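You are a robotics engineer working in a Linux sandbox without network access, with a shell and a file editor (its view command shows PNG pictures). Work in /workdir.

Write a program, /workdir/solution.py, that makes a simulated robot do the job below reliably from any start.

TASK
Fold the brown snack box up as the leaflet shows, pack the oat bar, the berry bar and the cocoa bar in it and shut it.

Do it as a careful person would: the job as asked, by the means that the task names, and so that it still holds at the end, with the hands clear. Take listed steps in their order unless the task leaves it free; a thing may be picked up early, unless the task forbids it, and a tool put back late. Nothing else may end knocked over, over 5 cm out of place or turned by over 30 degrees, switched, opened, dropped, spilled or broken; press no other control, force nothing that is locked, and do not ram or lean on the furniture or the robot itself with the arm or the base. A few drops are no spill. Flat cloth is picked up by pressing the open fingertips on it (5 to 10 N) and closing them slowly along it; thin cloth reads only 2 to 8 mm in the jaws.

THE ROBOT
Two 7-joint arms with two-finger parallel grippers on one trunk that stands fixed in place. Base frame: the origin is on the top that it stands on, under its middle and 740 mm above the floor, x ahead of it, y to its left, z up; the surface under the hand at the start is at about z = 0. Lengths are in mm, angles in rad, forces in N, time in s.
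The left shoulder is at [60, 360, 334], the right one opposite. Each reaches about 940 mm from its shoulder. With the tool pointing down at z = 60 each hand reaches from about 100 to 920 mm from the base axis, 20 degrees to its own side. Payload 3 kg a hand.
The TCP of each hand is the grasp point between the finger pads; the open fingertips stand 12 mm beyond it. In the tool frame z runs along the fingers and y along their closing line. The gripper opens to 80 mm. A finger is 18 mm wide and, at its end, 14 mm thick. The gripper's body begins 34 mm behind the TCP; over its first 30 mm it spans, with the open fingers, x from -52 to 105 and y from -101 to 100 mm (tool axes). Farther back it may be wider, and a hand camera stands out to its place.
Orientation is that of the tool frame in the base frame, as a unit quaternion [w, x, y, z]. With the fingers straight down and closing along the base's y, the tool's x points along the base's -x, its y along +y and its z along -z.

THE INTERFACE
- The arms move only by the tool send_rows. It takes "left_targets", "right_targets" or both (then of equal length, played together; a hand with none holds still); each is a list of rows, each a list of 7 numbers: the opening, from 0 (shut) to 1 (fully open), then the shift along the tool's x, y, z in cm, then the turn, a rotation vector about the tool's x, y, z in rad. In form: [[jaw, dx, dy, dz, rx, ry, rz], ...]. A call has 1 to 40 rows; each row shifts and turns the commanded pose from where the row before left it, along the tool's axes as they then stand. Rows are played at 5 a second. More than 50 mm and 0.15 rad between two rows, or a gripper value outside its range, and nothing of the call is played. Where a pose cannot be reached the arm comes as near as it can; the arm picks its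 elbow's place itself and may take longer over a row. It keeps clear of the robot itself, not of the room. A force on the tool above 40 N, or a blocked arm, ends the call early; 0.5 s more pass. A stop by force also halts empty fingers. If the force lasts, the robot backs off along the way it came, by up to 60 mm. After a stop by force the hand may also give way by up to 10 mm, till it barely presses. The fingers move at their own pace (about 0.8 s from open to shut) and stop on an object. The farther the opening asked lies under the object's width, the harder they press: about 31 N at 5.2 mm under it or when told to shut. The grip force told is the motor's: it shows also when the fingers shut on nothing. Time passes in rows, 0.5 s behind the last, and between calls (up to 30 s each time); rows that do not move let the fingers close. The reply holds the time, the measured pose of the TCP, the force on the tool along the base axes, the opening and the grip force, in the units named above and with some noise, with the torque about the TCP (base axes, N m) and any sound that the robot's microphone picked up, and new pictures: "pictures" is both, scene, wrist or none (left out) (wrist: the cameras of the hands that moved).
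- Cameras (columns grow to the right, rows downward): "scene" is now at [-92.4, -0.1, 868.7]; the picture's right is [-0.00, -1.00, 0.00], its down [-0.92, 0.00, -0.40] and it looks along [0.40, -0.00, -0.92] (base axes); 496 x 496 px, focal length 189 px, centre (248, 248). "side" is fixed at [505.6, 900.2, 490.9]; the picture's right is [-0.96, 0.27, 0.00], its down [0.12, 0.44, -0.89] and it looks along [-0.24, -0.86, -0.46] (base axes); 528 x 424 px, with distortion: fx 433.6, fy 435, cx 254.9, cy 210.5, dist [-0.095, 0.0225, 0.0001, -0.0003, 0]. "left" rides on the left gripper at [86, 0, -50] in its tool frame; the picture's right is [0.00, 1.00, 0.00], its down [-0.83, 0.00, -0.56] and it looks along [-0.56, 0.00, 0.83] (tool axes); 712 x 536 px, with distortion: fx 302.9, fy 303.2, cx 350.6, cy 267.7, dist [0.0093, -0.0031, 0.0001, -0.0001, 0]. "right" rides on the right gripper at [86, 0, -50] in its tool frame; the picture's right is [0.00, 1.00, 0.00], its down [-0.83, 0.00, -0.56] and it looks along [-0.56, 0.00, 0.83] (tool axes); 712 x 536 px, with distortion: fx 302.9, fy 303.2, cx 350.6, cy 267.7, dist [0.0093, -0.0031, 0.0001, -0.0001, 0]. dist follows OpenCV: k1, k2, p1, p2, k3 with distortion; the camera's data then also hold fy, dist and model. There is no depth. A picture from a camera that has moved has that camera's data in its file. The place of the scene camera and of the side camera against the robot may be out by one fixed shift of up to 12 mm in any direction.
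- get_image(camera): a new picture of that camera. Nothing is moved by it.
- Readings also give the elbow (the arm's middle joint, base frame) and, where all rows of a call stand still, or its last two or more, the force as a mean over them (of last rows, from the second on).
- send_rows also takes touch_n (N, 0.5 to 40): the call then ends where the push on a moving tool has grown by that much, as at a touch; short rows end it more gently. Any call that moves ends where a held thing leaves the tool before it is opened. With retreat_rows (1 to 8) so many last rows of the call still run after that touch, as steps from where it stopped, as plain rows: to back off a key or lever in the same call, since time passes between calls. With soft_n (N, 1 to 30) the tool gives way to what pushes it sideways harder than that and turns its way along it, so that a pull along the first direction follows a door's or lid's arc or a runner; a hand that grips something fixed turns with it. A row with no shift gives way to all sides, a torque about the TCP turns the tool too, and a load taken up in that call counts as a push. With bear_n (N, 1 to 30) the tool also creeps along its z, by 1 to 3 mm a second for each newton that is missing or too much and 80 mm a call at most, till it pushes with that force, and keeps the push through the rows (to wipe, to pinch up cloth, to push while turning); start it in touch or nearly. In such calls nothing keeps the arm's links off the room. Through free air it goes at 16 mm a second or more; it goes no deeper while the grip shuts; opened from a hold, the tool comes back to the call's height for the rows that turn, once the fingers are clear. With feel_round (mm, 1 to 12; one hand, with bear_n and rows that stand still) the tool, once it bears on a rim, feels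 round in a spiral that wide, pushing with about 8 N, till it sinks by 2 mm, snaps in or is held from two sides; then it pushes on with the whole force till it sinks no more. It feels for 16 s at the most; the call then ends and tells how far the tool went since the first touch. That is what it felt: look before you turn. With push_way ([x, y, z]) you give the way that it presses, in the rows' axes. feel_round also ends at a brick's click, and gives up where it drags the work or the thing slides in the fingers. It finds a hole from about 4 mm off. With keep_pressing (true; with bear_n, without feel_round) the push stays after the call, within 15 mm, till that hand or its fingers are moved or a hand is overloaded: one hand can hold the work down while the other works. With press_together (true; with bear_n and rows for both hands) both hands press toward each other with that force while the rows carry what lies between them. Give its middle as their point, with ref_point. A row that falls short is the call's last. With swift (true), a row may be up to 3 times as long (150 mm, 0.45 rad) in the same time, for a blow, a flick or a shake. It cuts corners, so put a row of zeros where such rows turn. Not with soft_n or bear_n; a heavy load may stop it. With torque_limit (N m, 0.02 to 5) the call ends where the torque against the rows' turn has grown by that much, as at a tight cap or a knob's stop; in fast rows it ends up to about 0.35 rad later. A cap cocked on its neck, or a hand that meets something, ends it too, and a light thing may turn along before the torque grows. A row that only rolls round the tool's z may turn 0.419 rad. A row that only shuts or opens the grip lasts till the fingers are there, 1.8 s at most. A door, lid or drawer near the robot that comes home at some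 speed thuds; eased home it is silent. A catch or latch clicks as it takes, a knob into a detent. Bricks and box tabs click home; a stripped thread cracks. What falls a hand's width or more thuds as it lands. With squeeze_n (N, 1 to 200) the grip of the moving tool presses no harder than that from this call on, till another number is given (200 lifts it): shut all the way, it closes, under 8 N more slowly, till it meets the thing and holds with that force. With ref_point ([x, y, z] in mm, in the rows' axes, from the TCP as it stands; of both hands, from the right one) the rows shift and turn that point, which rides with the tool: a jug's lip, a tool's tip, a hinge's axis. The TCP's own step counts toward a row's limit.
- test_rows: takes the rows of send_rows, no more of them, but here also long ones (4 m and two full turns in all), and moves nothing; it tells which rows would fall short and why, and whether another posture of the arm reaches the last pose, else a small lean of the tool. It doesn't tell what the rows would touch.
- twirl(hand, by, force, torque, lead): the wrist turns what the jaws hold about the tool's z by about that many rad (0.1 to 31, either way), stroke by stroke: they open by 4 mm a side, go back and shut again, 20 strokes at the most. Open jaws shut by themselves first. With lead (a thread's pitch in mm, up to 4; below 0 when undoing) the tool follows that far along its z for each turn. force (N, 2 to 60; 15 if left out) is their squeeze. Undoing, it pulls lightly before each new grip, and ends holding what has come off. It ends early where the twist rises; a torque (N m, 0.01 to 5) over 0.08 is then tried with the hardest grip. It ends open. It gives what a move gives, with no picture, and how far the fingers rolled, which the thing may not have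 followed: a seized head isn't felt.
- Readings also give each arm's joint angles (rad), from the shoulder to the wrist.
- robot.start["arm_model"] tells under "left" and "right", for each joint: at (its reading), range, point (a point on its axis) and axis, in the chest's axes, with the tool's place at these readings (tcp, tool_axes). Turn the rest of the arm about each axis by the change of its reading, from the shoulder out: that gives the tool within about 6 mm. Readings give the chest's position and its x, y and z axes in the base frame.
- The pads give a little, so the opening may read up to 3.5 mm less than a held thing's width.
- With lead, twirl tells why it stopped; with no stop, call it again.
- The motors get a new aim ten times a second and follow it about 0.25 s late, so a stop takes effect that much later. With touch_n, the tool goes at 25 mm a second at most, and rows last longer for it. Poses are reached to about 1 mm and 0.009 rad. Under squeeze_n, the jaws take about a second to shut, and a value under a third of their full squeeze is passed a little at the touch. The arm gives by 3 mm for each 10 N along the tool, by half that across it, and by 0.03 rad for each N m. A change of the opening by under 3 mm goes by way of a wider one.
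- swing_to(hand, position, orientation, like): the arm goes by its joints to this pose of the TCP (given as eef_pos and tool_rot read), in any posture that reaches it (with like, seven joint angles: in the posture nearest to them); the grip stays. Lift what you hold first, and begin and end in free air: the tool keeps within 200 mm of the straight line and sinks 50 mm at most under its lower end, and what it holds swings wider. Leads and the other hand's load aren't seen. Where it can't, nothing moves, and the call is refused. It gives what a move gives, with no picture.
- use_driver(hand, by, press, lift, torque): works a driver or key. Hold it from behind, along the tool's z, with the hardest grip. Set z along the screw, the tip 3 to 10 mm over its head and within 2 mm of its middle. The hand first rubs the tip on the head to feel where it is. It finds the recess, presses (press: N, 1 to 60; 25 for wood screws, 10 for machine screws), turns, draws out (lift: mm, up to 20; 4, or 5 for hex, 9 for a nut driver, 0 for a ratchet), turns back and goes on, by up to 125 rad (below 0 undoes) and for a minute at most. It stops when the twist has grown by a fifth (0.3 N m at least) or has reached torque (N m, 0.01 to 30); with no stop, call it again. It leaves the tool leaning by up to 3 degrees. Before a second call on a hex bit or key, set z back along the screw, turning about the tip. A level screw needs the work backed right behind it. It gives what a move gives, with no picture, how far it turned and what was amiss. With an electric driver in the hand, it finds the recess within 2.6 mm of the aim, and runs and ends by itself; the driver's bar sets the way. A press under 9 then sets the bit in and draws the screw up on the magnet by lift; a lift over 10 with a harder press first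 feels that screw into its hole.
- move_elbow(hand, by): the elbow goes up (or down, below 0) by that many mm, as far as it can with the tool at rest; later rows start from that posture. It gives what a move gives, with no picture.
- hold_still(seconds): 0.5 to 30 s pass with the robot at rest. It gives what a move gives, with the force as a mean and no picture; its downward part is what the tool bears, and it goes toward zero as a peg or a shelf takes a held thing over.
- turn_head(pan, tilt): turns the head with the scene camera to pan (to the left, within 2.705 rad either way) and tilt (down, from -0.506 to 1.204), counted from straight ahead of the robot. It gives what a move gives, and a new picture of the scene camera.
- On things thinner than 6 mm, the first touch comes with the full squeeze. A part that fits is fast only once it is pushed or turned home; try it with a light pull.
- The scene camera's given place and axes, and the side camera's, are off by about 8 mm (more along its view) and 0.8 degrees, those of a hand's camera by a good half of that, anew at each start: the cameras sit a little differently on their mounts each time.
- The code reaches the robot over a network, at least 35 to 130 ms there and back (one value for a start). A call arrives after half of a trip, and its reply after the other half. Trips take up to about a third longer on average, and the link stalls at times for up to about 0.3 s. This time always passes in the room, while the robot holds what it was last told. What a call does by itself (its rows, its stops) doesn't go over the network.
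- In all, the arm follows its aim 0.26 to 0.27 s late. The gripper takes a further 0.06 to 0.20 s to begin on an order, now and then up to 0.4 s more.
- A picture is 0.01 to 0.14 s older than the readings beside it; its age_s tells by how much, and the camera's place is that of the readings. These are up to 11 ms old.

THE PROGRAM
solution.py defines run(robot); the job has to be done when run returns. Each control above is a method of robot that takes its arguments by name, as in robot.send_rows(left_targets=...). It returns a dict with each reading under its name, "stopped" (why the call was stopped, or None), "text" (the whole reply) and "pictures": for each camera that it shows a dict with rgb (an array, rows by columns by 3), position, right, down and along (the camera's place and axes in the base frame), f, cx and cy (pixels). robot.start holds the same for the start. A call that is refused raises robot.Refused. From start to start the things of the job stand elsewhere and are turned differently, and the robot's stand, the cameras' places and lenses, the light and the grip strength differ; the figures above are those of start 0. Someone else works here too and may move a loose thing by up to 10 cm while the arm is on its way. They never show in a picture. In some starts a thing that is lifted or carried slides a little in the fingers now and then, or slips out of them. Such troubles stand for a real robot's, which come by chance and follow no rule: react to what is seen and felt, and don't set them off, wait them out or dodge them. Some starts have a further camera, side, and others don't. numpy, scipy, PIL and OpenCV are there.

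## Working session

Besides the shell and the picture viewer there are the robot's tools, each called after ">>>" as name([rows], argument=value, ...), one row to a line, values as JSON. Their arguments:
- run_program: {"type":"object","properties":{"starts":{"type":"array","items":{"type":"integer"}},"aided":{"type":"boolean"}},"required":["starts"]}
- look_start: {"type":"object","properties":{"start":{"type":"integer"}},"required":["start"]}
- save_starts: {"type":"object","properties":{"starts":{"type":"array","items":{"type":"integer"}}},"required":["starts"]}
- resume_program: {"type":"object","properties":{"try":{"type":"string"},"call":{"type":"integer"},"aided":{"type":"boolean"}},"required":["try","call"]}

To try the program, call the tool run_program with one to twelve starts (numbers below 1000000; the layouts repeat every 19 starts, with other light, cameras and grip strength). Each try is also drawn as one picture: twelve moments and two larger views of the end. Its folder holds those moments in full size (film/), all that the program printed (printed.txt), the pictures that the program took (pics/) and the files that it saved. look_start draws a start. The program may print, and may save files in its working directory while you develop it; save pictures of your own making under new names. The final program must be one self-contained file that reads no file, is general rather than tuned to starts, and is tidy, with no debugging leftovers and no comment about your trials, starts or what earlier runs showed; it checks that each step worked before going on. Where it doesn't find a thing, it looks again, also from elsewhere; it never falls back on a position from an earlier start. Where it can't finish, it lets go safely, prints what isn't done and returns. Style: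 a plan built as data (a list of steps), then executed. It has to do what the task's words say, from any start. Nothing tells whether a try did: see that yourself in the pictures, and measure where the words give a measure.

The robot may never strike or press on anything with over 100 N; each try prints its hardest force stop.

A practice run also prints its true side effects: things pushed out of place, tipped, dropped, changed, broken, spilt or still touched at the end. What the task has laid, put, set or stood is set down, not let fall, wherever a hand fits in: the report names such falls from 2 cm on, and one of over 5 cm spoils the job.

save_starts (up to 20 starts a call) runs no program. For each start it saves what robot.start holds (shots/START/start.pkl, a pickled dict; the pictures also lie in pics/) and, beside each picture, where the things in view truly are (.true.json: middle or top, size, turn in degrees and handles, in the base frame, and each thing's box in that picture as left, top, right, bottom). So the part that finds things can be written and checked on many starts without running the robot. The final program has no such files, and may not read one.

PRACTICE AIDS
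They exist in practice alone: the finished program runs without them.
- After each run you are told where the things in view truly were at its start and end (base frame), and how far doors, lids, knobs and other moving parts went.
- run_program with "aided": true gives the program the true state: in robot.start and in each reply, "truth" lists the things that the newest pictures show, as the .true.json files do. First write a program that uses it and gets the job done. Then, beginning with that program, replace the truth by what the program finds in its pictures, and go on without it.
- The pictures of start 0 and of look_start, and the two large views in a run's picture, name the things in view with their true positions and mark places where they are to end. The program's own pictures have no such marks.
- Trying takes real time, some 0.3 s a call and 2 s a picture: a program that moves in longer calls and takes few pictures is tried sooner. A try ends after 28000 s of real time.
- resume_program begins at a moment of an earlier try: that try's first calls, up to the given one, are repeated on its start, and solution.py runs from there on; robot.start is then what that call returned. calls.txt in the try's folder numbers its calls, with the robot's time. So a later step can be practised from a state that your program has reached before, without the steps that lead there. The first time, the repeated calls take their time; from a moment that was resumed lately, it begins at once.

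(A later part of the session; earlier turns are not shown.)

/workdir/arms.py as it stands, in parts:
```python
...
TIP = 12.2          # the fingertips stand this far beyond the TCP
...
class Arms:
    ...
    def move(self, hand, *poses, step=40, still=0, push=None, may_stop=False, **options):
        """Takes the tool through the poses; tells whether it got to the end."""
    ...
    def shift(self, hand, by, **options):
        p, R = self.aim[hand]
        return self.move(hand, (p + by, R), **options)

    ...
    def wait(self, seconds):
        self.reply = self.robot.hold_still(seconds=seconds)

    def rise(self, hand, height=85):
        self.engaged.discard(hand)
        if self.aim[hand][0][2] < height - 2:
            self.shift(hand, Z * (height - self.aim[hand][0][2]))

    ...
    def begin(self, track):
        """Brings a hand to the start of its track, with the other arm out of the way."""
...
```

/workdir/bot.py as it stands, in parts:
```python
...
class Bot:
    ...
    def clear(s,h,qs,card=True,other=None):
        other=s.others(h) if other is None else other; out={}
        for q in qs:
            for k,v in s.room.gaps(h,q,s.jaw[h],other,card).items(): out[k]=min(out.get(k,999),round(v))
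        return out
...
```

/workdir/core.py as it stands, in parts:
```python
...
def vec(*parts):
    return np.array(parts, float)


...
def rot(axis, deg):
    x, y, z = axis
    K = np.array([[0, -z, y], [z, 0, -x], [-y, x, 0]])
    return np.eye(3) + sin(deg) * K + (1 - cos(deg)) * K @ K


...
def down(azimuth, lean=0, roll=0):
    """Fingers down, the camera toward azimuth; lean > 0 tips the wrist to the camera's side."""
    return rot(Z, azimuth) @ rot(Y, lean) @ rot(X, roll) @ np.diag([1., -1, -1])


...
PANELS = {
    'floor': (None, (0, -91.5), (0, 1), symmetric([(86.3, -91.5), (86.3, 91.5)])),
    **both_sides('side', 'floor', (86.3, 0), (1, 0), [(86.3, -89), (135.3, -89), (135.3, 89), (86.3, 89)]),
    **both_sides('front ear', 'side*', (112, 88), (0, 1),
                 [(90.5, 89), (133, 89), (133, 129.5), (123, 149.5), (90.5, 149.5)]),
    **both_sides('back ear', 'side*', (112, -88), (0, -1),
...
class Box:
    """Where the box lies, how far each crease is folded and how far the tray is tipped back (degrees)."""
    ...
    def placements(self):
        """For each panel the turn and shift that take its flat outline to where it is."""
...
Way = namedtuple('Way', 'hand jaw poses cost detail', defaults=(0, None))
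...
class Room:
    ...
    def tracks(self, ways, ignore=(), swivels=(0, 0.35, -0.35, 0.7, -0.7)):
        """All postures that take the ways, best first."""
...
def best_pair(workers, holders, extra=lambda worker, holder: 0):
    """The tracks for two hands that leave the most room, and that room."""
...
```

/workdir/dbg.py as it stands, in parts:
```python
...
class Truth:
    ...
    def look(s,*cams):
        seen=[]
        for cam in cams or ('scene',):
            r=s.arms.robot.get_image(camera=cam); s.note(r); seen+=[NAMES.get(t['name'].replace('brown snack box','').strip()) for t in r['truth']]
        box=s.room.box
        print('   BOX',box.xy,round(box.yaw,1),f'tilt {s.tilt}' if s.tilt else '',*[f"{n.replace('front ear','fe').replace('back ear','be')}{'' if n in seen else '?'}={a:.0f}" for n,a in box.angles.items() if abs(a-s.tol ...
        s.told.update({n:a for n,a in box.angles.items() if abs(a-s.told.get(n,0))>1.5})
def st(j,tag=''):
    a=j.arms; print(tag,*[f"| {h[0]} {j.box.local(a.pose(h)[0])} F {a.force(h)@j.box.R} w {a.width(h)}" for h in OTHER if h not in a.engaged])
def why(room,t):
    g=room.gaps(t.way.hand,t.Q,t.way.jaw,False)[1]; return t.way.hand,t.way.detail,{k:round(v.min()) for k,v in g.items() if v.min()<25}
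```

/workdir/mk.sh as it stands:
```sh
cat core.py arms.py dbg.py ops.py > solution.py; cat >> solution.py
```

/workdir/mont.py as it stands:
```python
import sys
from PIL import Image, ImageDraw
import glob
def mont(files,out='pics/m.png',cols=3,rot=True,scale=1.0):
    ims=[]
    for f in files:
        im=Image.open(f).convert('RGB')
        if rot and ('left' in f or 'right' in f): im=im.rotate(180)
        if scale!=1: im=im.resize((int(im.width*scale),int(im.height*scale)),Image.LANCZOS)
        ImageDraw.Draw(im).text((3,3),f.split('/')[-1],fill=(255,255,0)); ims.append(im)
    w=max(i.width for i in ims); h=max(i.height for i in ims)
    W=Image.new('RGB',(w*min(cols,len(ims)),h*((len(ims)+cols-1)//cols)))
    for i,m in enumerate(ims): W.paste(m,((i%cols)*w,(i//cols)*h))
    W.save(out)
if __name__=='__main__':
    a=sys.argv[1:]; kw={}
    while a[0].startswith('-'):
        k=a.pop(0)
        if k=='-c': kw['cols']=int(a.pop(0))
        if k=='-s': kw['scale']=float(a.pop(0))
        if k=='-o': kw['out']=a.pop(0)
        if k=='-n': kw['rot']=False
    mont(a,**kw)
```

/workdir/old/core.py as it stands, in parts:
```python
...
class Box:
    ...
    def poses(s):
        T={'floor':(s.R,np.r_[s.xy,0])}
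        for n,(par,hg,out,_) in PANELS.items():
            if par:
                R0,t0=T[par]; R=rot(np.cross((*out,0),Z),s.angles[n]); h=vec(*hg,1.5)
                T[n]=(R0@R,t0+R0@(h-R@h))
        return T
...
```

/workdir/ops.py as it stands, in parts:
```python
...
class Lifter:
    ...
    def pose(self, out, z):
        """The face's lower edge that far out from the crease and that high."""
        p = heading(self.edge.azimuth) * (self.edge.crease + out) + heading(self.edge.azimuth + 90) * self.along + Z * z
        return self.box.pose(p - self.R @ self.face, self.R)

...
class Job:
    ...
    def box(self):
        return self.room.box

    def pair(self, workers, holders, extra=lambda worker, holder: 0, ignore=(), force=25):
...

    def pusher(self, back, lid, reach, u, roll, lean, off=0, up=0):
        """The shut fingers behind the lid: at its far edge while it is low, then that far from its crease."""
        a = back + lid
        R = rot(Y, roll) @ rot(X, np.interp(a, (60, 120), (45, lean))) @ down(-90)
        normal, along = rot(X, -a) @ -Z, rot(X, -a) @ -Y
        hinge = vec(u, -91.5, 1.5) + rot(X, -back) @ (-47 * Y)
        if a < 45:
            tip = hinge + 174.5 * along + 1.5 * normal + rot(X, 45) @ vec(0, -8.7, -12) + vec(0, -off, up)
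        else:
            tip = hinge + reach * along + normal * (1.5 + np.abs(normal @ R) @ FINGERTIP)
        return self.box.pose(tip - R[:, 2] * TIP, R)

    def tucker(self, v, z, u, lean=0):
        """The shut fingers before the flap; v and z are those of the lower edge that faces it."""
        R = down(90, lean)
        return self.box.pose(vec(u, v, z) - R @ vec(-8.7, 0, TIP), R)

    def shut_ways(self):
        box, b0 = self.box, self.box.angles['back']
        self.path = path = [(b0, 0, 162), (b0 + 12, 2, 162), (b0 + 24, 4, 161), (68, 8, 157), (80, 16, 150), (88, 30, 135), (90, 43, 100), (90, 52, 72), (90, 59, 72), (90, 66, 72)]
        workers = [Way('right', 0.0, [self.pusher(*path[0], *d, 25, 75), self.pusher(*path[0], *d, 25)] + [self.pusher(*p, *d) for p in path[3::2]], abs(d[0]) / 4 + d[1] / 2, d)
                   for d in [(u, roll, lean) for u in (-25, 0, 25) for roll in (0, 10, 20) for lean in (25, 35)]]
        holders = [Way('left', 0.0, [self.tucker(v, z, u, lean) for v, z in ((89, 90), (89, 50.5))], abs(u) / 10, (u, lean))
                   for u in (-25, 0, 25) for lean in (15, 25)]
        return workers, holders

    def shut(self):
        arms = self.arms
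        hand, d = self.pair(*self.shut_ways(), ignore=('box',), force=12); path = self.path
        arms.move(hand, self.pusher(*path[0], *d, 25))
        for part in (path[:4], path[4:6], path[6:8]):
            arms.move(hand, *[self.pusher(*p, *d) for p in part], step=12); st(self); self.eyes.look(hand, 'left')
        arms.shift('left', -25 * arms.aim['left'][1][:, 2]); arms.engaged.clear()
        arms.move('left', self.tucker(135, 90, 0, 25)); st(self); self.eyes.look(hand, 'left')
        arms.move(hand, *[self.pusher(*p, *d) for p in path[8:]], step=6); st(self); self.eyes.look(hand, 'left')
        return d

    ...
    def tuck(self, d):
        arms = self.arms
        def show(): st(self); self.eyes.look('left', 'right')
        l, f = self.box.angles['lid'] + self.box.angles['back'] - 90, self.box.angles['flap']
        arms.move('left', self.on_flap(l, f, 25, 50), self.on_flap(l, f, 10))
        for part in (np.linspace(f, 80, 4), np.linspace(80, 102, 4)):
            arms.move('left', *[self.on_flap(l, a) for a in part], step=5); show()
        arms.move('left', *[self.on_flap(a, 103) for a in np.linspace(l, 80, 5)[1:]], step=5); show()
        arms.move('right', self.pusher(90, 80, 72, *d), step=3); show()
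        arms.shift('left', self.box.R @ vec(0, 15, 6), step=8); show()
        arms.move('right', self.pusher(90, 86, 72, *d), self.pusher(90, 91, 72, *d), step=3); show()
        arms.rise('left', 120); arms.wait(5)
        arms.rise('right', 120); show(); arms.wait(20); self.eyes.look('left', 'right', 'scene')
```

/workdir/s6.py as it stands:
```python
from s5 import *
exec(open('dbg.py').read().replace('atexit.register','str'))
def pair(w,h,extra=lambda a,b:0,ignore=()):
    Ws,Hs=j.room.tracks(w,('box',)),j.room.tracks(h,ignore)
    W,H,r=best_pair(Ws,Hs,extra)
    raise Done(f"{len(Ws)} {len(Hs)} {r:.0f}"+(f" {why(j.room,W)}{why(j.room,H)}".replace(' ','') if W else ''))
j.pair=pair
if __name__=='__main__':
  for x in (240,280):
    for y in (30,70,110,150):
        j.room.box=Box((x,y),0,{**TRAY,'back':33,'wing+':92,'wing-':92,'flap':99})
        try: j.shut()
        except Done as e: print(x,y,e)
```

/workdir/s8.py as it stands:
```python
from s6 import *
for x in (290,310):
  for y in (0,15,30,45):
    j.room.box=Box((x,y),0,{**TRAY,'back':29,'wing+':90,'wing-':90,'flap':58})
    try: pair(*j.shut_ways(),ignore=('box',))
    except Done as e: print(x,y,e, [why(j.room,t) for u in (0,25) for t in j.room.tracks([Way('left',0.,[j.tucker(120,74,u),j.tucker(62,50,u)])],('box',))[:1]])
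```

>>> resume_program(try="runs/078_start8", call=513, aided=true)

```text
start 8: the program ran to its end; ended at 859 s after 57 calls; force stops 0; side effects: sb box lid is still touched; picture: runs/081_start8/film.png
truly, at the start (base frame, mm): brown snack box middle [180.0, -29.0, 2.0], turned -177.0 degrees; oat bar middle [523.0, 417.0, 10.0], turned -24.0 degrees; brown snack box inside top [180.0, -30.0, 3.0], turned -177.0 degrees; berry bar middle [302.0, 453.0, 10.0], turned 119.0 degrees; cocoa bar middle [376.0, -563.0, 10.0], turned -75.0 degrees; battery pack middle [500.0, 270.0, 13.0], turned -168.0 degrees; leaflet middle [415.0, -79.0, 133.0], turned -89.0 degrees; charging chart middle [761.0, -50.0, 133.0], turned 90.0 degrees; brown snack box left back ear middle [297.0, -137.0, 2.0], turned to 0.0 degrees (shut 90.0, open 0.0); brown snack box left lid wing middle [294.0, -251.0, 2.0], turned to 0.0 degrees (shut 90.0, open 0.0); brown snack box left side middle [290.0, -22.0, 2.0], turned to 0.0 degrees (shut 90.0, open 0.0); brown snack box left front ear middle [283.0, 95.0, 2.0], turned to -0.0 degrees (shut 90.0, open 0.0)
truly, at the end (base frame, mm): brown snack box middle [308.0, -10.0, 2.0], turned -179.0 degrees; oat bar middle [523.0, 417.0, 10.0], turned -24.0 degrees; brown snack box inside top [308.0, -11.0, 3.0], turned -179.0 degrees; berry bar middle [302.0, 453.0, 10.0], turned 119.0 degrees; cocoa bar middle [376.0, -563.0, 10.0], turned -75.0 degrees; brown snack box lid middle [308.0, -40.0, 101.0], turned to 61.4 degrees (shut 90.0, open 0.0); brown snack box lid flap middle [307.0, 47.0, 151.0], turned to 47.6 degrees (shut 90.0, open 0.0); brown snack box wall top middle [307.0, 79.0, 49.0],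 turned to 84.8 degrees (shut 90.0, open 0.0); brown snack box left lid wing middle [391.0, -25.0, 89.0], turned to 87.7 degrees (shut 90.0, open 0.0); brown snack box right lid wing middle [226.0, -28.0, 89.0], turned to 90.0 degrees (shut 90.0, open 0.0); brown snack box front wall middle [307.0, 82.0, 25.0], turned to 89.4 degrees (shut 90.0, open 0.0); brown snack box inner wall middle [307.0, 75.0, 26.0], turned to 94.3 degrees (shut 90.0, open 0.0); brown snack box back wall middle [309.0, -105.0, 25.0], turned to 80.7 degrees (shut 90.0, open 0.0); brown snack box left back ear middle [369.0, -97.0, 25.0], turned to 88.9 degrees (shut 90.0, open 0.0); brown snack box right back ear middle [249.0, -99.0, 25.0], turned to 88.9 degrees (shut 90.0, open 0.0); brown snack box left side middle [395.0, -8.0, 25.0], turned to 89.5 degrees (shut 90.0, open 0.0)
truly, parts that move: brown snack box left back ear turns from 90 (shut) to 0 (open) degrees: 0 at the start, 0 to 90 on the way, 88.9 at the end; brown snack box left lid wing turns from 90 (shut) to 0 (open) degrees: 0 at the start, 0 to 87.7 on the way, 87.7 at the end; brown snack box left side turns from 90 (shut) to 0 (open) degrees: 0 at the start, 0 to 89.7 on the way, 89.5 at the end; brown snack box left front ear turns from 90 (shut) to 0 (open) degrees: -0 at the start, -0 to 90 on the way, 90 at the end; brown snack box right back ear turns from 90 (shut) to 0 (open) degrees: 84.4 at the start, 84.4 to 90 on the way, 88.9 at the end; brown snack box right side turns from 90 (shut) to 0 (open) degrees: 89.7 at the start, 89.6 to 89.7 on the way, 89.6 at the end; brown snack box back wall turns from 90 (shut) to 0 (open) degrees: 30.1 at the start, 30.1 to 90.5 on the way, 80.7 at the end; brown snack box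 right lid wing turns from 90 (shut) to 0 (open) degrees: 90 at the start, 90 to 90 on the way, 90 at the end
   BOX [305.8  -3.2] 0.0  side+=90 side-=90 fe+?=90 fe-=90 be+=86 be-=84 front=89 top=85 inner=94 back=30 lid=-2 wing-=90
  pair 18 ('right', (0, 20, 25), {'joints': 24, 'wall': 18, 'box': 19}) ('left', (0, 25), {})
   swing off [-0.1, 0.0, 0.1, 0.0, -0.0, -0.0, 0.0]
 | r [   3.2 -164.3  204.2] F [ 0.  -0.1 -0.4] w 0.0
   BOX [306.6  -1. ] 0.2  be-=88 back=71 lid=4 flap=57 wing+=88
 | r [  4.7 -42.5 182.7] F [-0.5 -1.2  0.4] w 0.0
   BOX [306.8  -1.2] 0.0  be+=90 back=90 lid=27
 | r [  3.5 -44.9 109.6] F [-0.6 -0.4  2. ] w 0.0
   BOX [306.9  -1.3] 0.1  be-=90 lid=50
 | l [  0.8 149.5  97.7] F [0. 1. 1.] w 0.0 | r [  3.4 -44.8 109.6] F [-0.8 -0.9  1.7] w 0.0
   BOX [306.9  -0.5] 0.1 
 | l [  0.9 148.3  97.5] F [ 0.4 -0.4 -0.2] w 0.0 | r [  4.2 -33.5  94. ] F [-0.4  0.3  1.1] w 0.0
   BOX [307.2   2.3] 0.6  lid=64
 | l [ -0.1  90.9 116.6] F [ 0.4  2.6 -0.3] w 0.0 | r [  3.5 -37.4  93.9] F [-1.1 -3.1  1.2] w 0.0
   BOX [306.9   2.7] 0.7  flap=79
 | l [  0.5  84.3 110.3] F [0.  3.2 0.8] w 0.0 | r [  4.  -37.8  94. ] F [ 1.2 -3.8  0.6] w 0.0
   BOX [307.2  -0.7] 0.6  lid=66 flap=92
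 | l [ 0.8 92.4 63.3] F [-0.5  0.3  0.6] w 0.0 | r [  3.8 -33.7  93.8] F [-0.1  0.3  0.4] w 0.0
   BOX [307.4 -18.6] 0.3  lid=79 flap=68
 | l [  0.1 110.2  63.3] F [0.3 0.2 0.3] w 0.0 | r [  4.  -27.8  79.7] F [-0.2  0.5  1.3] w 0.0
   BOX [307.6 -19.4] 0.3  lid=80 flap=64
 | l [ -0.4 125.7  69.5] F [-1.   0.8  0.2] w 0.0 | r [  3.8 -27.1  79.7] F [-0.7 -0.7  0.8] w 0.0
   BOX [307.6 -19.4] 0.3  flap=60
 | l [ -0.3 125.6  69.4] F [-0.  -0.9  0. ] w 0.0 | r [  3.8 -25.3  70. ] F [-5.2  0.5  9.5] w 0.0
   BOX [307.6 -19.4] 0.3  lid=87 flap=35
 | l [ -0.8 124.9 120.7] F [ 0.8 -0.1  1.3] w 0.0 | r [  4.  -26.3 120. ] F [-0.9  0.8  0.5] w 0.0
   BOX [307.9  -9.5] 0.7  back=81 lid=62 flap=48
   BOX [307.9  -9.5] 0.7 
real 132 {'get_image': [30, 44.7], 'send_rows': [22, 57.0], 'swing_to': [3, 6.8], 'hold_still': [2, 22.6]}
```

```bash
cd /workdir; python3 - <<'E'
s=open('ops.py').read()
i=s.index("    def pusher(self"); k=s.index("    def tucker(self")
s=s[:i]+'''    def pusher(self, back, lid, reach, tilt, u, az, lean, off=0, up=0):
        """The open jaws behind the lid, the front finger's inner edge that far from the lid's crease."""
        a = back + lid
        R = rot(X, tilt) @ rot(Y, lean) @ down(az)
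        normal, along, across = rot(X, -a) @ -Z, rot(X, -a) @ -Y, rot(X, tilt) @ Y
        edge = vec(u, -91.5, 1.5) + rot(X, -back) @ (-47 * Y) + normal * (1.5 + 8.7 * abs(normal @ R[:, 0]))
        if a < 60:
            edge += 174.5 * along + rot(X, tilt - 15) @ (-11 * Z) - 14.3 * across + vec(0, -off, up)
        else:
            edge += reach * along + normal * 14.3 * max(0, -normal @ across)
        return self.box.pose(edge - 40 * across - R[:, 2] * TIP, R)

'''+s[k:]
import re
s=re.sub(r"self.path = path = .*","self.path = path = [(b0, 0, 0, 45), (b0 + 12, 2, 0, 45), (b0 + 24, 3, 0, 45), (68, 6, 150, 45), (80, 14, 148, 45), (88, 26, 120, 45), (90, 38, 68, 45), (90, 52, 66, 45), (90, 59, 67, 42), (90, 65, 68, 39)]",s)
s=s.replace("[Way('right', 0.0, [self.pusher","[Way('right', 1.0, [self.pusher").replace("abs(d[0]) / 4 + d[1] / 2, d)","abs(d[0]) / 4 + d[2] / 2, d)").replace("[(u, roll, lean) for u in (-25, 0, 25) for roll in (0, 10, 20) for lean in (25, 35)]","[(u, az, lean) for u in (-20, 0, 20) for az in (0, 180) for lean in (0, 10, 20)]")
s=s.replace("self.pusher(90, 80, 72, *d), step=3","self.pusher(90, 79, 68, 31.5, *d), step=3")
s=s.replace("""        arms.move('right', self.pusher(90, 86, 72, *d), self.pusher(90, 91, 72, *d), step=3); show()
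        arms.rise('left', 120); arms.wait(5)
        arms.rise('right', 120); show(); arms.wait(20); self.eyes.look('left', 'right', 'scene')
""","""        arms.move('right', self.pusher(90, 85, 68, 30, *d), self.pusher(90, 90, 68, 29.5, *d), step=3); show()
        arms.rise('left', 120); arms.wait(5)
        arms.shift('right', self.box.R @ vec(0, -30, 110)); show(); arms.wait(20); self.eyes.look('left', 'right', 'scene')
""")
open('ops.py','w').write(s)
E
sh mk.sh <<'E'
def run(robot):
    j=Job(robot); a=j.arms
    j.room.box=Box(angles={'side-':88,'front ear-':90,'front ear+':90,'back ear-':85})
    j.eyes.look('scene','left','right')
    j.tuck(j.shut())
E
sed -i 's/for x in (290,310)/for x in (270,290,306)/; s/(0,15,30,45)/(-3,30,60)/; s/, \[why.*$/)/' s8.py; python3 s8.py
```

```text
270 -3 0 20 -999
270 30 14 18 23('right',(20,180,20),{'wall':25,'box':-9})('left',(0,25),{'joints':23})
270 60 14 13 18('right',(0,180,20),{'joints':18,'box':-9})('left',(25,25),{'joints':19})
290 -3 0 23 -999
290 30 22 22 25('right',(0,180,20),{'wall':25,'box':-9})('left',(0,25),{})
290 60 20 18 27('right',(0,180,20),{'box':-9})('left',(25,25),{})
306 -3 0 24 -999
306 30 26 24 25('right',(0,180,20),{'wall':25,'box':-9})('left',(0,25),{})
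306 60 26 22 34('right',(0,180,20),{'box':-9})('left',(25,25),{})
```

```bash
cd /workdir; sed -i 's/^    j.tuck(j.shut())/    j.room.wall=-640; j.tuck(j.shut())/' solution.py
```

```text
(no output)
```

>>> resume_program(try="runs/078_start8", call=513, aided=true)

```text
start 8: the program crashed; ended at 816 s after 23 calls; force stops 1, the hardest at 40 N; side effects: sb box roll is still touched; sb box lid is still touched; picture: runs/082_start8/film.png
truly, at the start (base frame, mm): brown snack box middle [180.0, -29.0, 2.0], turned -177.0 degrees; oat bar middle [523.0, 417.0, 10.0], turned -24.0 degrees; brown snack box inside top [180.0, -30.0, 3.0], turned -177.0 degrees; berry bar middle [302.0, 453.0, 10.0], turned 119.0 degrees; cocoa bar middle [376.0, -563.0, 10.0], turned -75.0 degrees; battery pack middle [500.0, 270.0, 13.0], turned -168.0 degrees; leaflet middle [415.0, -79.0, 133.0], turned -89.0 degrees; charging chart middle [761.0, -50.0, 133.0], turned 90.0 degrees; brown snack box left back ear middle [297.0, -137.0, 2.0], turned to 0.0 degrees (shut 90.0, open 0.0); brown snack box left lid wing middle [294.0, -251.0, 2.0], turned to 0.0 degrees (shut 90.0, open 0.0); brown snack box left side middle [290.0, -22.0, 2.0], turned to 0.0 degrees (shut 90.0, open 0.0); brown snack box left front ear middle [283.0, 95.0, 2.0], turned to -0.0 degrees (shut 90.0, open 0.0)
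truly, at the end (base frame, mm): brown snack box middle [305.0, -1.0, 2.0], turned -179.0 degrees; oat bar middle [523.0, 417.0, 10.0], turned -24.0 degrees; berry bar middle [302.0, 453.0, 10.0], turned 119.0 degrees; cocoa bar middle [376.0, -563.0, 10.0], turned -75.0 degrees; brown snack box wall top middle [304.0, 88.0, 49.0], turned to 85.3 degrees (shut 90.0, open 0.0); brown snack box front wall middle [304.0, 91.0, 25.0], turned to 89.4 degrees (shut 90.0, open 0.0); brown snack box inner wall middle [304.0, 84.0, 26.0], turned to 93.8 degrees (shut 90.0, open 0.0); brown snack box back wall middle [306.0, -92.0, 25.0], turned to 90.5 degrees (shut 90.0, open 0.0); brown snack box lid middle [306.0, -27.0, 106.0], turned to 48.4 degrees (shut 90.0, open 0.0); brown snack box left back ear middle [366.0, -89.0, 25.0], turned to 90.0 degrees (shut 90.0, open 0.0); brown snack box right back ear middle [246.0, -90.0, 25.0], turned to 90.0 degrees (shut 90.0, open 0.0); brown snack box lid flap middle [305.0, 57.0, 160.0], turned to 47.6 degrees (shut 90.0, open 0.0); brown snack box left lid wing middle [388.0, -12.0, 94.0], turned to 87.4 degrees (shut 90.0, open 0.0); brown snack box right lid wing middle [223.0, -13.0, 94.0], turned to 90.0 degrees (shut 90.0, open 0.0); brown snack box left side middle [392.0, 0.0, 25.0], turned to 89.6 degrees (shut 90.0, open 0.0); brown snack box right side middle [219.0, -2.0, 25.0], turned to 89.7 degrees (shut 90.0, open 0.0)
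truly, parts that move: brown snack box left back ear turns from 90 (shut) to 0 (open) degrees: 0 at the start, 0 to 90.1 on the way, 90 at the end; brown snack box left lid wing turns from 90 (shut) to 0 (open) degrees: 0 at the start, 0 to 87.4 on the way, 87.4 at the end; brown snack box left side turns from 90 (shut) to 0 (open) degrees: 0 at the start, 0 to 89.7 on the way, 89.6 at the end; brown snack box left front ear turns from 90 (shut) to 0 (open) degrees: -0 at the start, -0 to 89.6 on the way, 89.6 at the end; brown snack box right back ear turns from 90 (shut) to 0 (open) degrees: 84.4 at the start, 84.4 to 90.1 on the way, 90 at the end; brown snack box right side turns from 90 (shut) to 0 (open) degrees: 89.7 at the start, 89.7 to 89.7 on the way, 89.7 at the end; brown snack box back wall turns from 90 (shut) to 0 (open) degrees: 30.1 at the start, 30.1 to 90.6 on the way, 90.5 at the end; brown snack box right lid wing turns from 90 (shut) to 0 (open) degrees: 90 at the start, 90 to 90 on the way, 90 at the end
   BOX [305.8  -3.2] 0.0  side+=90 side-=90 fe+?=90 fe-=90 be+=86 be-=84 front=89 top=85 inner=94 back=30 lid=-2 wing-=90
  pair 34 ('right', (0, 180, 20), {'box': -9}) ('left', (0, 15), {})
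 | r [   4.4 -200.5  165.2] F [ 0.4 -0.7  0.3] w 79.5
   BOX [306.2  -4. ] 0.0  be+=88 be-=88 back=70 lid=4 flap=58 wing+=87
 | r [  4.9 -88.9 141.8] F [-0.2 -1.   0.7] w 79.5
   BOX [306.4  -4. ] -0.2  be+=90 be-=90 back=90 lid=23
 | r [  4.3 -79.6  72.8] F [ 2.4 -2.9  2.7] w 79.6
   BOX [306.4  -4. ] -0.2  lid=50 flap=48
   > stopped in row 1 (left hand): the force on the tool passed its limit at 40 N (the readings are from after the stop); the commanded pose is now the measured one
Traceback (most recent call last):
  File "solution.py", line 957, in run
    j.room.wall=-640; j.tuck(j.shut())
                             ~~~~~~^^
  File "solution.py", line 930, in shut
    arms.shift('left', -25 * arms.aim['left'][1][:, 2]); arms.engaged.clear()
    ~~~~~~~~~~^^^^^^^^^^^^^^^^^^^^^^^^^^^^^^^^^^^^^^^^^
  File "solution.py", line 436, in shift
    return self.move(hand, (p + by, R), **options)
           ~~~~~~~~~^^^^^^^^^^^^^^^^^^^^^^^^^^^^^^
  File "solution.py", line 431, in move
    raise Trouble(f'the {hand} hand was stopped: {stopped}')
<run_path>.Trouble: the left hand was stopped: stopped in row 1 (left hand): the force on the tool passed its limit at 40 N (the readings are from after the stop); the commanded pose is now the measured one
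real 41 {'get_image': [9, 11.9], 'send_rows': [11, 21.7], 'swing_to': [3, 6.0]}
```

```bash
cd /workdir; ls runs/082_start8/pics/*png | tail -4; tail -1 runs/082_start8/calls.txt; python3 mont.py -c 2 $(ls runs/082_start8/pics/*png | tail -2)
```

```text
runs/082_start8/pics/596_right.png
runs/082_start8/pics/597_left.png
runs/082_start8/pics/599_right.png
runs/082_start8/pics/600_left.png
536 815.4 s send_rows
```

View /workdir/pics/m.png

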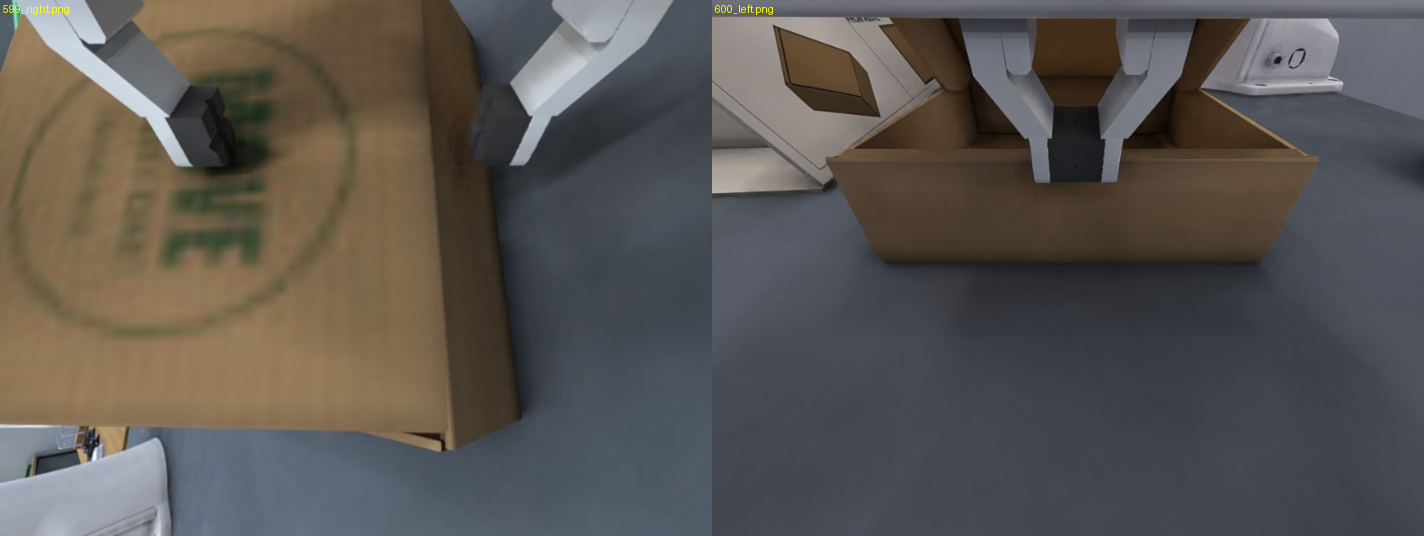

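```bash
cd /workdir; sh mk.sh <<'E'
def run(robot):
    j=Job(robot); a=j.arms
    j.room.box=Box(angles={'side-':88,'front ear-':90,'front ear+':90,'back ear-':85})
    j.eyes.look('scene','left','right'); st(j); print(a.reply['text'][:1500])
    a.wait(1); st(j)
    for k in range(4):
        a.shift('left', -6 * a.aim['left'][1][:, 2], may_stop=True); st(j)
    j.eyes.look('left')
E
```

```text
(no output)
```

>>> resume_program(try="runs/082_start8", call=535, aided=true)

```text
start 8: the program ran to its end; ended at 820 s after 9 calls; force stops 0; side effects: sb box lid is still touched; sb box flap is still touched; picture: runs/083_start8/film.png
truly, at the start (base frame, mm): brown snack box middle [180.0, -29.0, 2.0], turned -177.0 degrees; oat bar middle [523.0, 417.0, 10.0], turned -24.0 degrees; brown snack box inside top [180.0, -30.0, 3.0], turned -177.0 degrees; berry bar middle [302.0, 453.0, 10.0], turned 119.0 degrees; cocoa bar middle [376.0, -563.0, 10.0], turned -75.0 degrees; battery pack middle [500.0, 270.0, 13.0], turned -168.0 degrees; leaflet middle [415.0, -79.0, 133.0], turned -89.0 degrees; charging chart middle [761.0, -50.0, 133.0], turned 90.0 degrees; brown snack box left back ear middle [297.0, -137.0, 2.0], turned to 0.0 degrees (shut 90.0, open 0.0); brown snack box left lid wing middle [294.0, -251.0, 2.0], turned to 0.0 degrees (shut 90.0, open 0.0); brown snack box left side middle [290.0, -22.0, 2.0], turned to 0.0 degrees (shut 90.0, open 0.0); brown snack box left front ear middle [283.0, 95.0, 2.0], turned to -0.0 degrees (shut 90.0, open 0.0)
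truly, at the end (base frame, mm): brown snack box middle [306.0, -1.0, 2.0], turned 180.0 degrees; oat bar middle [523.0, 417.0, 10.0], turned -24.0 degrees; berry bar middle [302.0, 453.0, 10.0], turned 119.0 degrees; cocoa bar middle [376.0, -563.0, 10.0], turned -75.0 degrees; brown snack box wall top middle [306.0, 87.0, 49.0], turned to 84.7 degrees (shut 90.0, open 0.0); brown snack box back wall middle [305.0, -93.0, 25.0], turned to 90.5 degrees (shut 90.0, open 0.0); brown snack box front wall middle [306.0, 90.0, 25.0], turned to 89.4 degrees (shut 90.0, open 0.0); brown snack box inner wall middle [306.0, 83.0, 26.0], turned to 94.4 degrees (shut 90.0, open 0.0); brown snack box lid middle [306.0, -27.0, 105.0], turned to 48.9 degrees (shut 90.0, open 0.0); brown snack box left back ear middle [366.0, -90.0, 25.0], turned to 90.0 degrees (shut 90.0, open 0.0); brown snack box right back ear middle [245.0, -89.0, 25.0], turned to 90.0 degrees (shut 90.0, open 0.0); brown snack box lid flap middle [306.0, 57.0, 166.0], turned to 24.6 degrees (shut 90.0, open 0.0); brown snack box left lid wing middle [389.0, -13.0, 93.0], turned to 87.4 degrees (shut 90.0, open 0.0); brown snack box right lid wing middle [224.0, -12.0, 93.0], turned to 90.0 degrees (shut 90.0, open 0.0); brown snack box left side middle [393.0, -2.0, 25.0], turned to 89.6 degrees (shut 90.0, open 0.0); brown snack box right side middle [219.0, -1.0, 25.0], turned to 89.7 degrees (shut 90.0, open 0.0)
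truly, parts that move: brown snack box left back ear turns from 90 (shut) to 0 (open) degrees: 0 at the start, 0 to 90.1 on the way, 90 at the end; brown snack box left lid wing turns from 90 (shut) to 0 (open) degrees: 0 at the start, 0 to 87.4 on the way, 87.4 at the end; brown snack box left side turns from 90 (shut) to 0 (open) degrees: 0 at the start, 0 to 89.7 on the way, 89.6 at the end; brown snack box left front ear turns from 90 (shut) to 0 (open) degrees: -0 at the start, -0 to 89.6 on the way, 89.6 at the end; brown snack box right back ear turns from 90 (shut) to 0 (open) degrees: 84.4 at the start, 84.4 to 90.1 on the way, 90 at the end; brown snack box right side turns from 90 (shut) to 0 (open) degrees: 89.7 at the start, 89.7 to 89.7 on the way, 89.7 at the end; brown snack box back wall turns from 90 (shut) to 0 (open) degrees: 30.1 at the start, 30.1 to 90.6 on the way, 90.5 at the end; brown snack box right lid wing turns from 90 (shut) to 0 (open) degrees: 90 at the start, 90 to 90 on the way, 90 at the end
   BOX [306.4  -4. ] -0.2  side+=90 side-=90 fe+=90 fe-=90 be+=90 be-=90 front=89 top=85 inner=94 back=90 lid=50 flap=48 wing+=87 wing-=90
 | l [ -1.1 102.1  59.5] F [-1.   0.4 12.1] w 0.2 | r [  4.5 -79.6  72.6] F [ 1.9 -1.8  2.7] w 79.5
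taken
 | l [ -1.1 102.1  59.6] F [-1.9  1.2 10.1] w 0.2 | r [  4.4 -79.5  72.5] F [ 2.4 -2.   1.8] w 79.5
 | l [ -0.9 103.3  60.6] F [ 0.8 -0.2 -0.4] w 0.2 | r [  3.8 -79.1  72.5] F [ 1.8 -0.8  2.3] w 79.6
 | l [ -1.4 104.8  66.4] F [ 0.  -0.6 -0.9] w 0.2 | r [  3.7 -79.   72.7] F [-0.2 -0.6  3.6] w 79.7
 | l [ -1.  106.2  72.2] F [ 1.3  0.3 -1. ] w 0.2 | r [  3.7 -79.1  72.9] F [-0.4 -0.8  3.8] w 79.7
 | l [ -1.1 107.2  78.1] F [ 0.6 -0.5 -1.3] w 0.2 | r [  3.4 -79.   73. ] F [-1.1 -0.7  5.3] w 79.9
   BOX [305.6  -1.4] -0.3  flap=25
real 44 {'get_image': [4, 5.9], 'hold_still': [1, 2.1], 'send_rows': [4, 4.4]}
```

```bash
cd /workdir; python3 - <<'E'
s=open('ops.py').read()
s=s.replace("for v, z in ((89, 90), (89, 50.5))], abs(u) / 10, (u, lean))\n                   for u in (-25, 0, 25) for lean in (15, 25)]","for v, z in ((125, 80), (105, 40), (93.5, 40))], abs(u) / 10, (u, lean))\n                   for u in (-20, 0, 20) for lean in (30, 35)]")
s=s.replace("hand, d = self.pair(*self.shut_ways(), ignore=('box',), force=12); path = self.path","""workers, holders = self.shut_ways(); path = self.path
        worker, holder, room = best_pair(self.room.tracks(workers, ('box',)), self.room.tracks(holders, ('box',)))
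        print('  pair', round(room), why(self.room, worker), why(self.room, holder))
        hand, d = arms.begin(worker), worker.way.detail; arms.engaged.add(hand)
        arms.move(arms.begin(holder), *holder.way.poses[1:], step=20); arms.engaged.clear()""")
s=s.replace("""        arms.shift('left', -25 * arms.aim['left'][1][:, 2]); arms.engaged.clear()
        arms.move('left', self.tucker(135, 90, 0, 25))""","""        arms.move('left', self.tucker(140, 45, 0, 30), self.tucker(140, 125, 0, 25))""")
s=s.replace("(90, 52, 66, 45)","(90, 48, 66, 45)")
open('ops.py','w').write(s)
E
sh mk.sh <<'E'
def run(robot):
    j=Job(robot); a=j.arms
    j.room.box=Box(angles={'side-':88,'front ear-':90,'front ear+':90,'back ear-':85})
    j.eyes.look('scene','left','right')
    j.room.wall=-640; j.tuck(j.shut())
E
```

```text
(no output)
```

>>> resume_program(try="runs/078_start8", call=513, aided=true)

```text
start 8: the program ran to its end; ended at 856 s after 53 calls; force stops 0; side effects: none; picture: runs/084_start8/film.png
truly, at the start (base frame, mm): brown snack box middle [180.0, -29.0, 2.0], turned -177.0 degrees; oat bar middle [523.0, 417.0, 10.0], turned -24.0 degrees; brown snack box inside top [180.0, -30.0, 3.0], turned -177.0 degrees; berry bar middle [302.0, 453.0, 10.0], turned 119.0 degrees; cocoa bar middle [376.0, -563.0, 10.0], turned -75.0 degrees; battery pack middle [500.0, 270.0, 13.0], turned -168.0 degrees; leaflet middle [415.0, -79.0, 133.0], turned -89.0 degrees; charging chart middle [761.0, -50.0, 133.0], turned 90.0 degrees; brown snack box left back ear middle [297.0, -137.0, 2.0], turned to 0.0 degrees (shut 90.0, open 0.0); brown snack box left lid wing middle [294.0, -251.0, 2.0], turned to 0.0 degrees (shut 90.0,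 open 0.0); brown snack box left side middle [290.0, -22.0, 2.0], turned to 0.0 degrees (shut 90.0, open 0.0); brown snack box left front ear middle [283.0, 95.0, 2.0], turned to -0.0 degrees (shut 90.0, open 0.0)
truly, at the end (base frame, mm): brown snack box middle [303.0, 6.0, 2.0], turned -178.0 degrees; oat bar middle [523.0, 417.0, 10.0], turned -24.0 degrees; berry bar middle [302.0, 453.0, 10.0], turned 119.0 degrees; cocoa bar middle [376.0, -563.0, 10.0], turned -75.0 degrees; brown snack box wall top middle [299.0, 95.0, 49.0], turned to 84.6 degrees (shut 90.0, open 0.0); brown snack box lid flap middle [300.0, 86.0, 29.0], turned to 86.7 degrees (shut 90.0, open 0.0); brown snack box front wall middle [299.0, 98.0, 25.0], turned to 89.4 degrees (shut 90.0, open 0.0); brown snack box inner wall middle [299.0, 91.0, 26.0], turned to 94.5 degrees (shut 90.0, open 0.0); brown snack box right front ear middle [242.0, 92.0, 25.0], turned to 89.6 degrees (shut 90.0, open 0.0); brown snack box back wall middle [306.0, -87.0, 25.0], turned to 87.3 degrees (shut 90.0, open 0.0); brown snack box lid middle [303.0, -1.0, 48.0], turned to 92.9 degrees (shut 90.0, open 0.0); brown snack box left back ear middle [366.0, -80.0, 25.0], turned to 89.4 degrees (shut 90.0, open 0.0); brown snack box right back ear middle [246.0, -85.0, 25.0], turned to 89.4 degrees (shut 90.0, open 0.0); brown snack box left lid wing middle [385.0, 5.0, 30.0], turned to 87.7 degrees (shut 90.0, open 0.0); brown snack box left side middle [389.0, 9.0, 25.0], turned to 89.6 degrees (shut 90.0, open 0.0); brown snack box right lid wing middle [221.0, -1.0, 30.0], turned to 89.5 degrees (shut 90.0, open 0.0)
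truly, parts that move: brown snack box left back ear turns from 90 (shut) to 0 (open) degrees: 0 at the start, 0 to 90.1 on the way, 89.4 at the end; brown snack box left lid wing turns from 90 (shut) to 0 (open) degrees: 0 at the start, 0 to 87.7 on the way, 87.7 at the end; brown snack box left side turns from 90 (shut) to 0 (open) degrees: 0 at the start, 0 to 89.7 on the way, 89.6 at the end; brown snack box left front ear turns from 90 (shut) to 0 (open) degrees: -0 at the start, -0 to 89.6 on the way, 89.6 at the end; brown snack box right back ear turns from 90 (shut) to 0 (open) degrees: 84.4 at the start, 84.4 to 90.1 on the way, 89.4 at the end; brown snack box right side turns from 90 (shut) to 0 (open) degrees: 89.7 at the start, 89.7 to 89.7 on the way, 89.7 at the end; brown snack box back wall turns from 90 (shut) to 0 (open) degrees: 30.1 at the start, 30.1 to 90.5 on the way, 87.3 at the end; brown snack box right lid wing turns from 90 (shut) to 0 (open) degrees: 90 at the start, 89.5 to 90 on the way, 89.5 at the end
   BOX [305.8  -3.2] 0.0  side+=90 side-=90 fe+?=90 fe-=90 be+=86 be-=84 front=89 top=85 inner=94 back=30 lid=-2 wing-=90
  pair 34 ('right', (0, 180, 20), {'box': -8}) ('left', (0, 30), {})
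 | l [ -1.4 108.   45.4] F [-0.6 -0.2 -0.2] w 0.1 | r [   3.6 -201.8  166.2] F [-0.1 -0.5  0. ] w 79.5
   BOX [306.4  -2.6] 0.3  be+=88 back=69 lid=4 flap=58 wing+=87
 | l [ -1.4 107.4  45.4] F [-0.7 -0.4 -0.9] w 0.1 | r [  3.8 -88.5 141.4] F [ 0.6 -0.5  0.6] w 79.6
   BOX [306.8  -2.5] 0.7  be+=90 be-=90 back=90 lid=23
 | l [ -0.9 107.5  45.5] F [-0.5  1.9 -0.1] w 0.1 | r [  4.8 -82.2  75. ] F [-0.4 -2.2  0. ] w 79.4
   BOX [306.9  -2.3] 0.7  lid=47
 | l [ -0.1 154.1 132. ] F [ 0.2  0.1 -0.9] w 0.1 | r [  4.9 -82.   75.4] F [ 0.2 -1.1  1.9] w 79.8
   BOX [306.4  -1.1] 0.9 
 | l [  1.3 152.7 131.8] F [-0.3  0.2  0.1] w 0.1 | r [  4.3 -69.6  65.1] F [-0.8 -0.8  0.7] w 79.8
   BOX [305.4   5.4] 1.0  lid=62
 | l [  0.9  89.5 121. ] F [1.6 2.3 0. ] w 0.1 | r [  4.9 -76.5  65.1] F [-0.3 -0.6  1. ] w 79.4
   BOX [305.4   4.9] 0.9  flap=77
 | l [ -0.5  83.3 114.9] F [1.6 3.5 0.5] w 0.1 | r [  5.  -76.1  65.3] F [-1.  -2.   1.4] w 79.4
   BOX [304.7   4.2] 1.5  back=89 lid=64 flap=95
 | l [ 0.1 93.1 64.7] F [-0.5  1.8  0.4] w 0.1 | r [  5.1 -74.9  64.8] F [-0.4 -2.7  0.4] w 79.9
   BOX [304.2   2.3] 1.8  back=86 lid=81 flap=90
 | l [ 1.2 95.2 64.5] F [-0.6  2.  -1.1] w 0.1 | r [  4.8 -66.5  56. ] F [-0.2 -3.2  3.2] w 79.6
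   BOX [303.9   3.6] 1.8  flap=93
 | l [  1.2 108.2  70.8] F [ 0.4 -0.2  0.1] w 0.1 | r [  5.  -67.   55.7] F [ 0.8 -1.4  1.8] w 79.6
   BOX [303.9   4.8] 2.0  flap=90
 | l [  1.3 107.   70.6] F [-0.2 -0.3 -0.2] w 0.1 | r [  3.7 -64.7  42.6] F [ 0.3 -0.   2.2] w 79.8
   BOX [302.7   6.2] 2.1  lid=93 flap=87
 | l [  2.4 105.1 119.5] F [-0.  -0.9  0. ] w 0.1 | r [  6.  -96.9 151.9] F [-0.4  1.1  0. ] w 79.8
   BOX [302.7   6.2] 2.1 
   BOX [302.7   6.2] 2.1 
real 96 {'get_image': [30, 36.8], 'send_rows': [18, 34.6], 'swing_to': [3, 6.3], 'hold_still': [2, 17.3]}
```

```bash
cd /workdir; cp ops.py old/ops_084.py; python3 - <<'E'
import json,glob,numpy as np,cv2
from PIL import Image
W=np.full((4*330,5*380,3),255,np.uint8)
exec(open('core.py').read())
for s in range(19):
    T={}
    for f in glob.glob(f'shots/{s}/**/*.true.json',recursive=True):
        d=json.load(open(f)); d=d if isinstance(d,list) else d.get('things',d)
        for t in d: T[t['name']]=t
    ox,oy=s%5*380,s//5*330
    def px(P): P=np.array(P); return np.int32(np.c_[ox+190-P[:,1]*0.28, oy+290-P[:,0]*0.28])
    cv2.putText(W,str(s),(ox+5,oy+20),0,0.6,(0,0,0),2)
    for y in (-360,0,360): cv2.circle(W,tuple(px([[60 if y else 0,y]])[0].tolist()),22 if y else 12,(150,150,150),-1)
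    cv2.polylines(W,[px([[415,-410],[609,-410],[609,10],[415,10]])],True,(0,200,0),1)
    for n,t in T.items():
        if n=='brown snack box':
            b=Box(t['centre'],t['yaw']-180)
            for name,(R,o) in b.placements().items(): cv2.fillPoly(W,[px(np.c_[PANELS[name][3],np.zeros(len(PANELS[name][3]))]@R.T+o)],(210,170,120))
    for n,t in T.items():
        if 'snack box' in n or 'size' not in t: continue
        c=np.array(t['centre']); h=np.array(t['size'])/2; R=rot(Z,t['yaw'])
        P=[c+R@vec(a*h[0],b*h[1],0) for a,b in ((1,1),(1,-1),(-1,-1),(-1,1))]
        col={'oat':(220,180,0),'ber':(160,0,160),'coc':(90,40,0),'lea':(255,0,0),'bat':(0,0,255)}.get(n[:3],(120,120,120))
        (cv2.fillPoly(W,[px(P)],col) if n.endswith('bar') else cv2.polylines(W,[px(P)],True,col,2))
Image.fromarray(W).resize((1520,1056)).save('pics/m.png')
E
```

```text
(no output)
```

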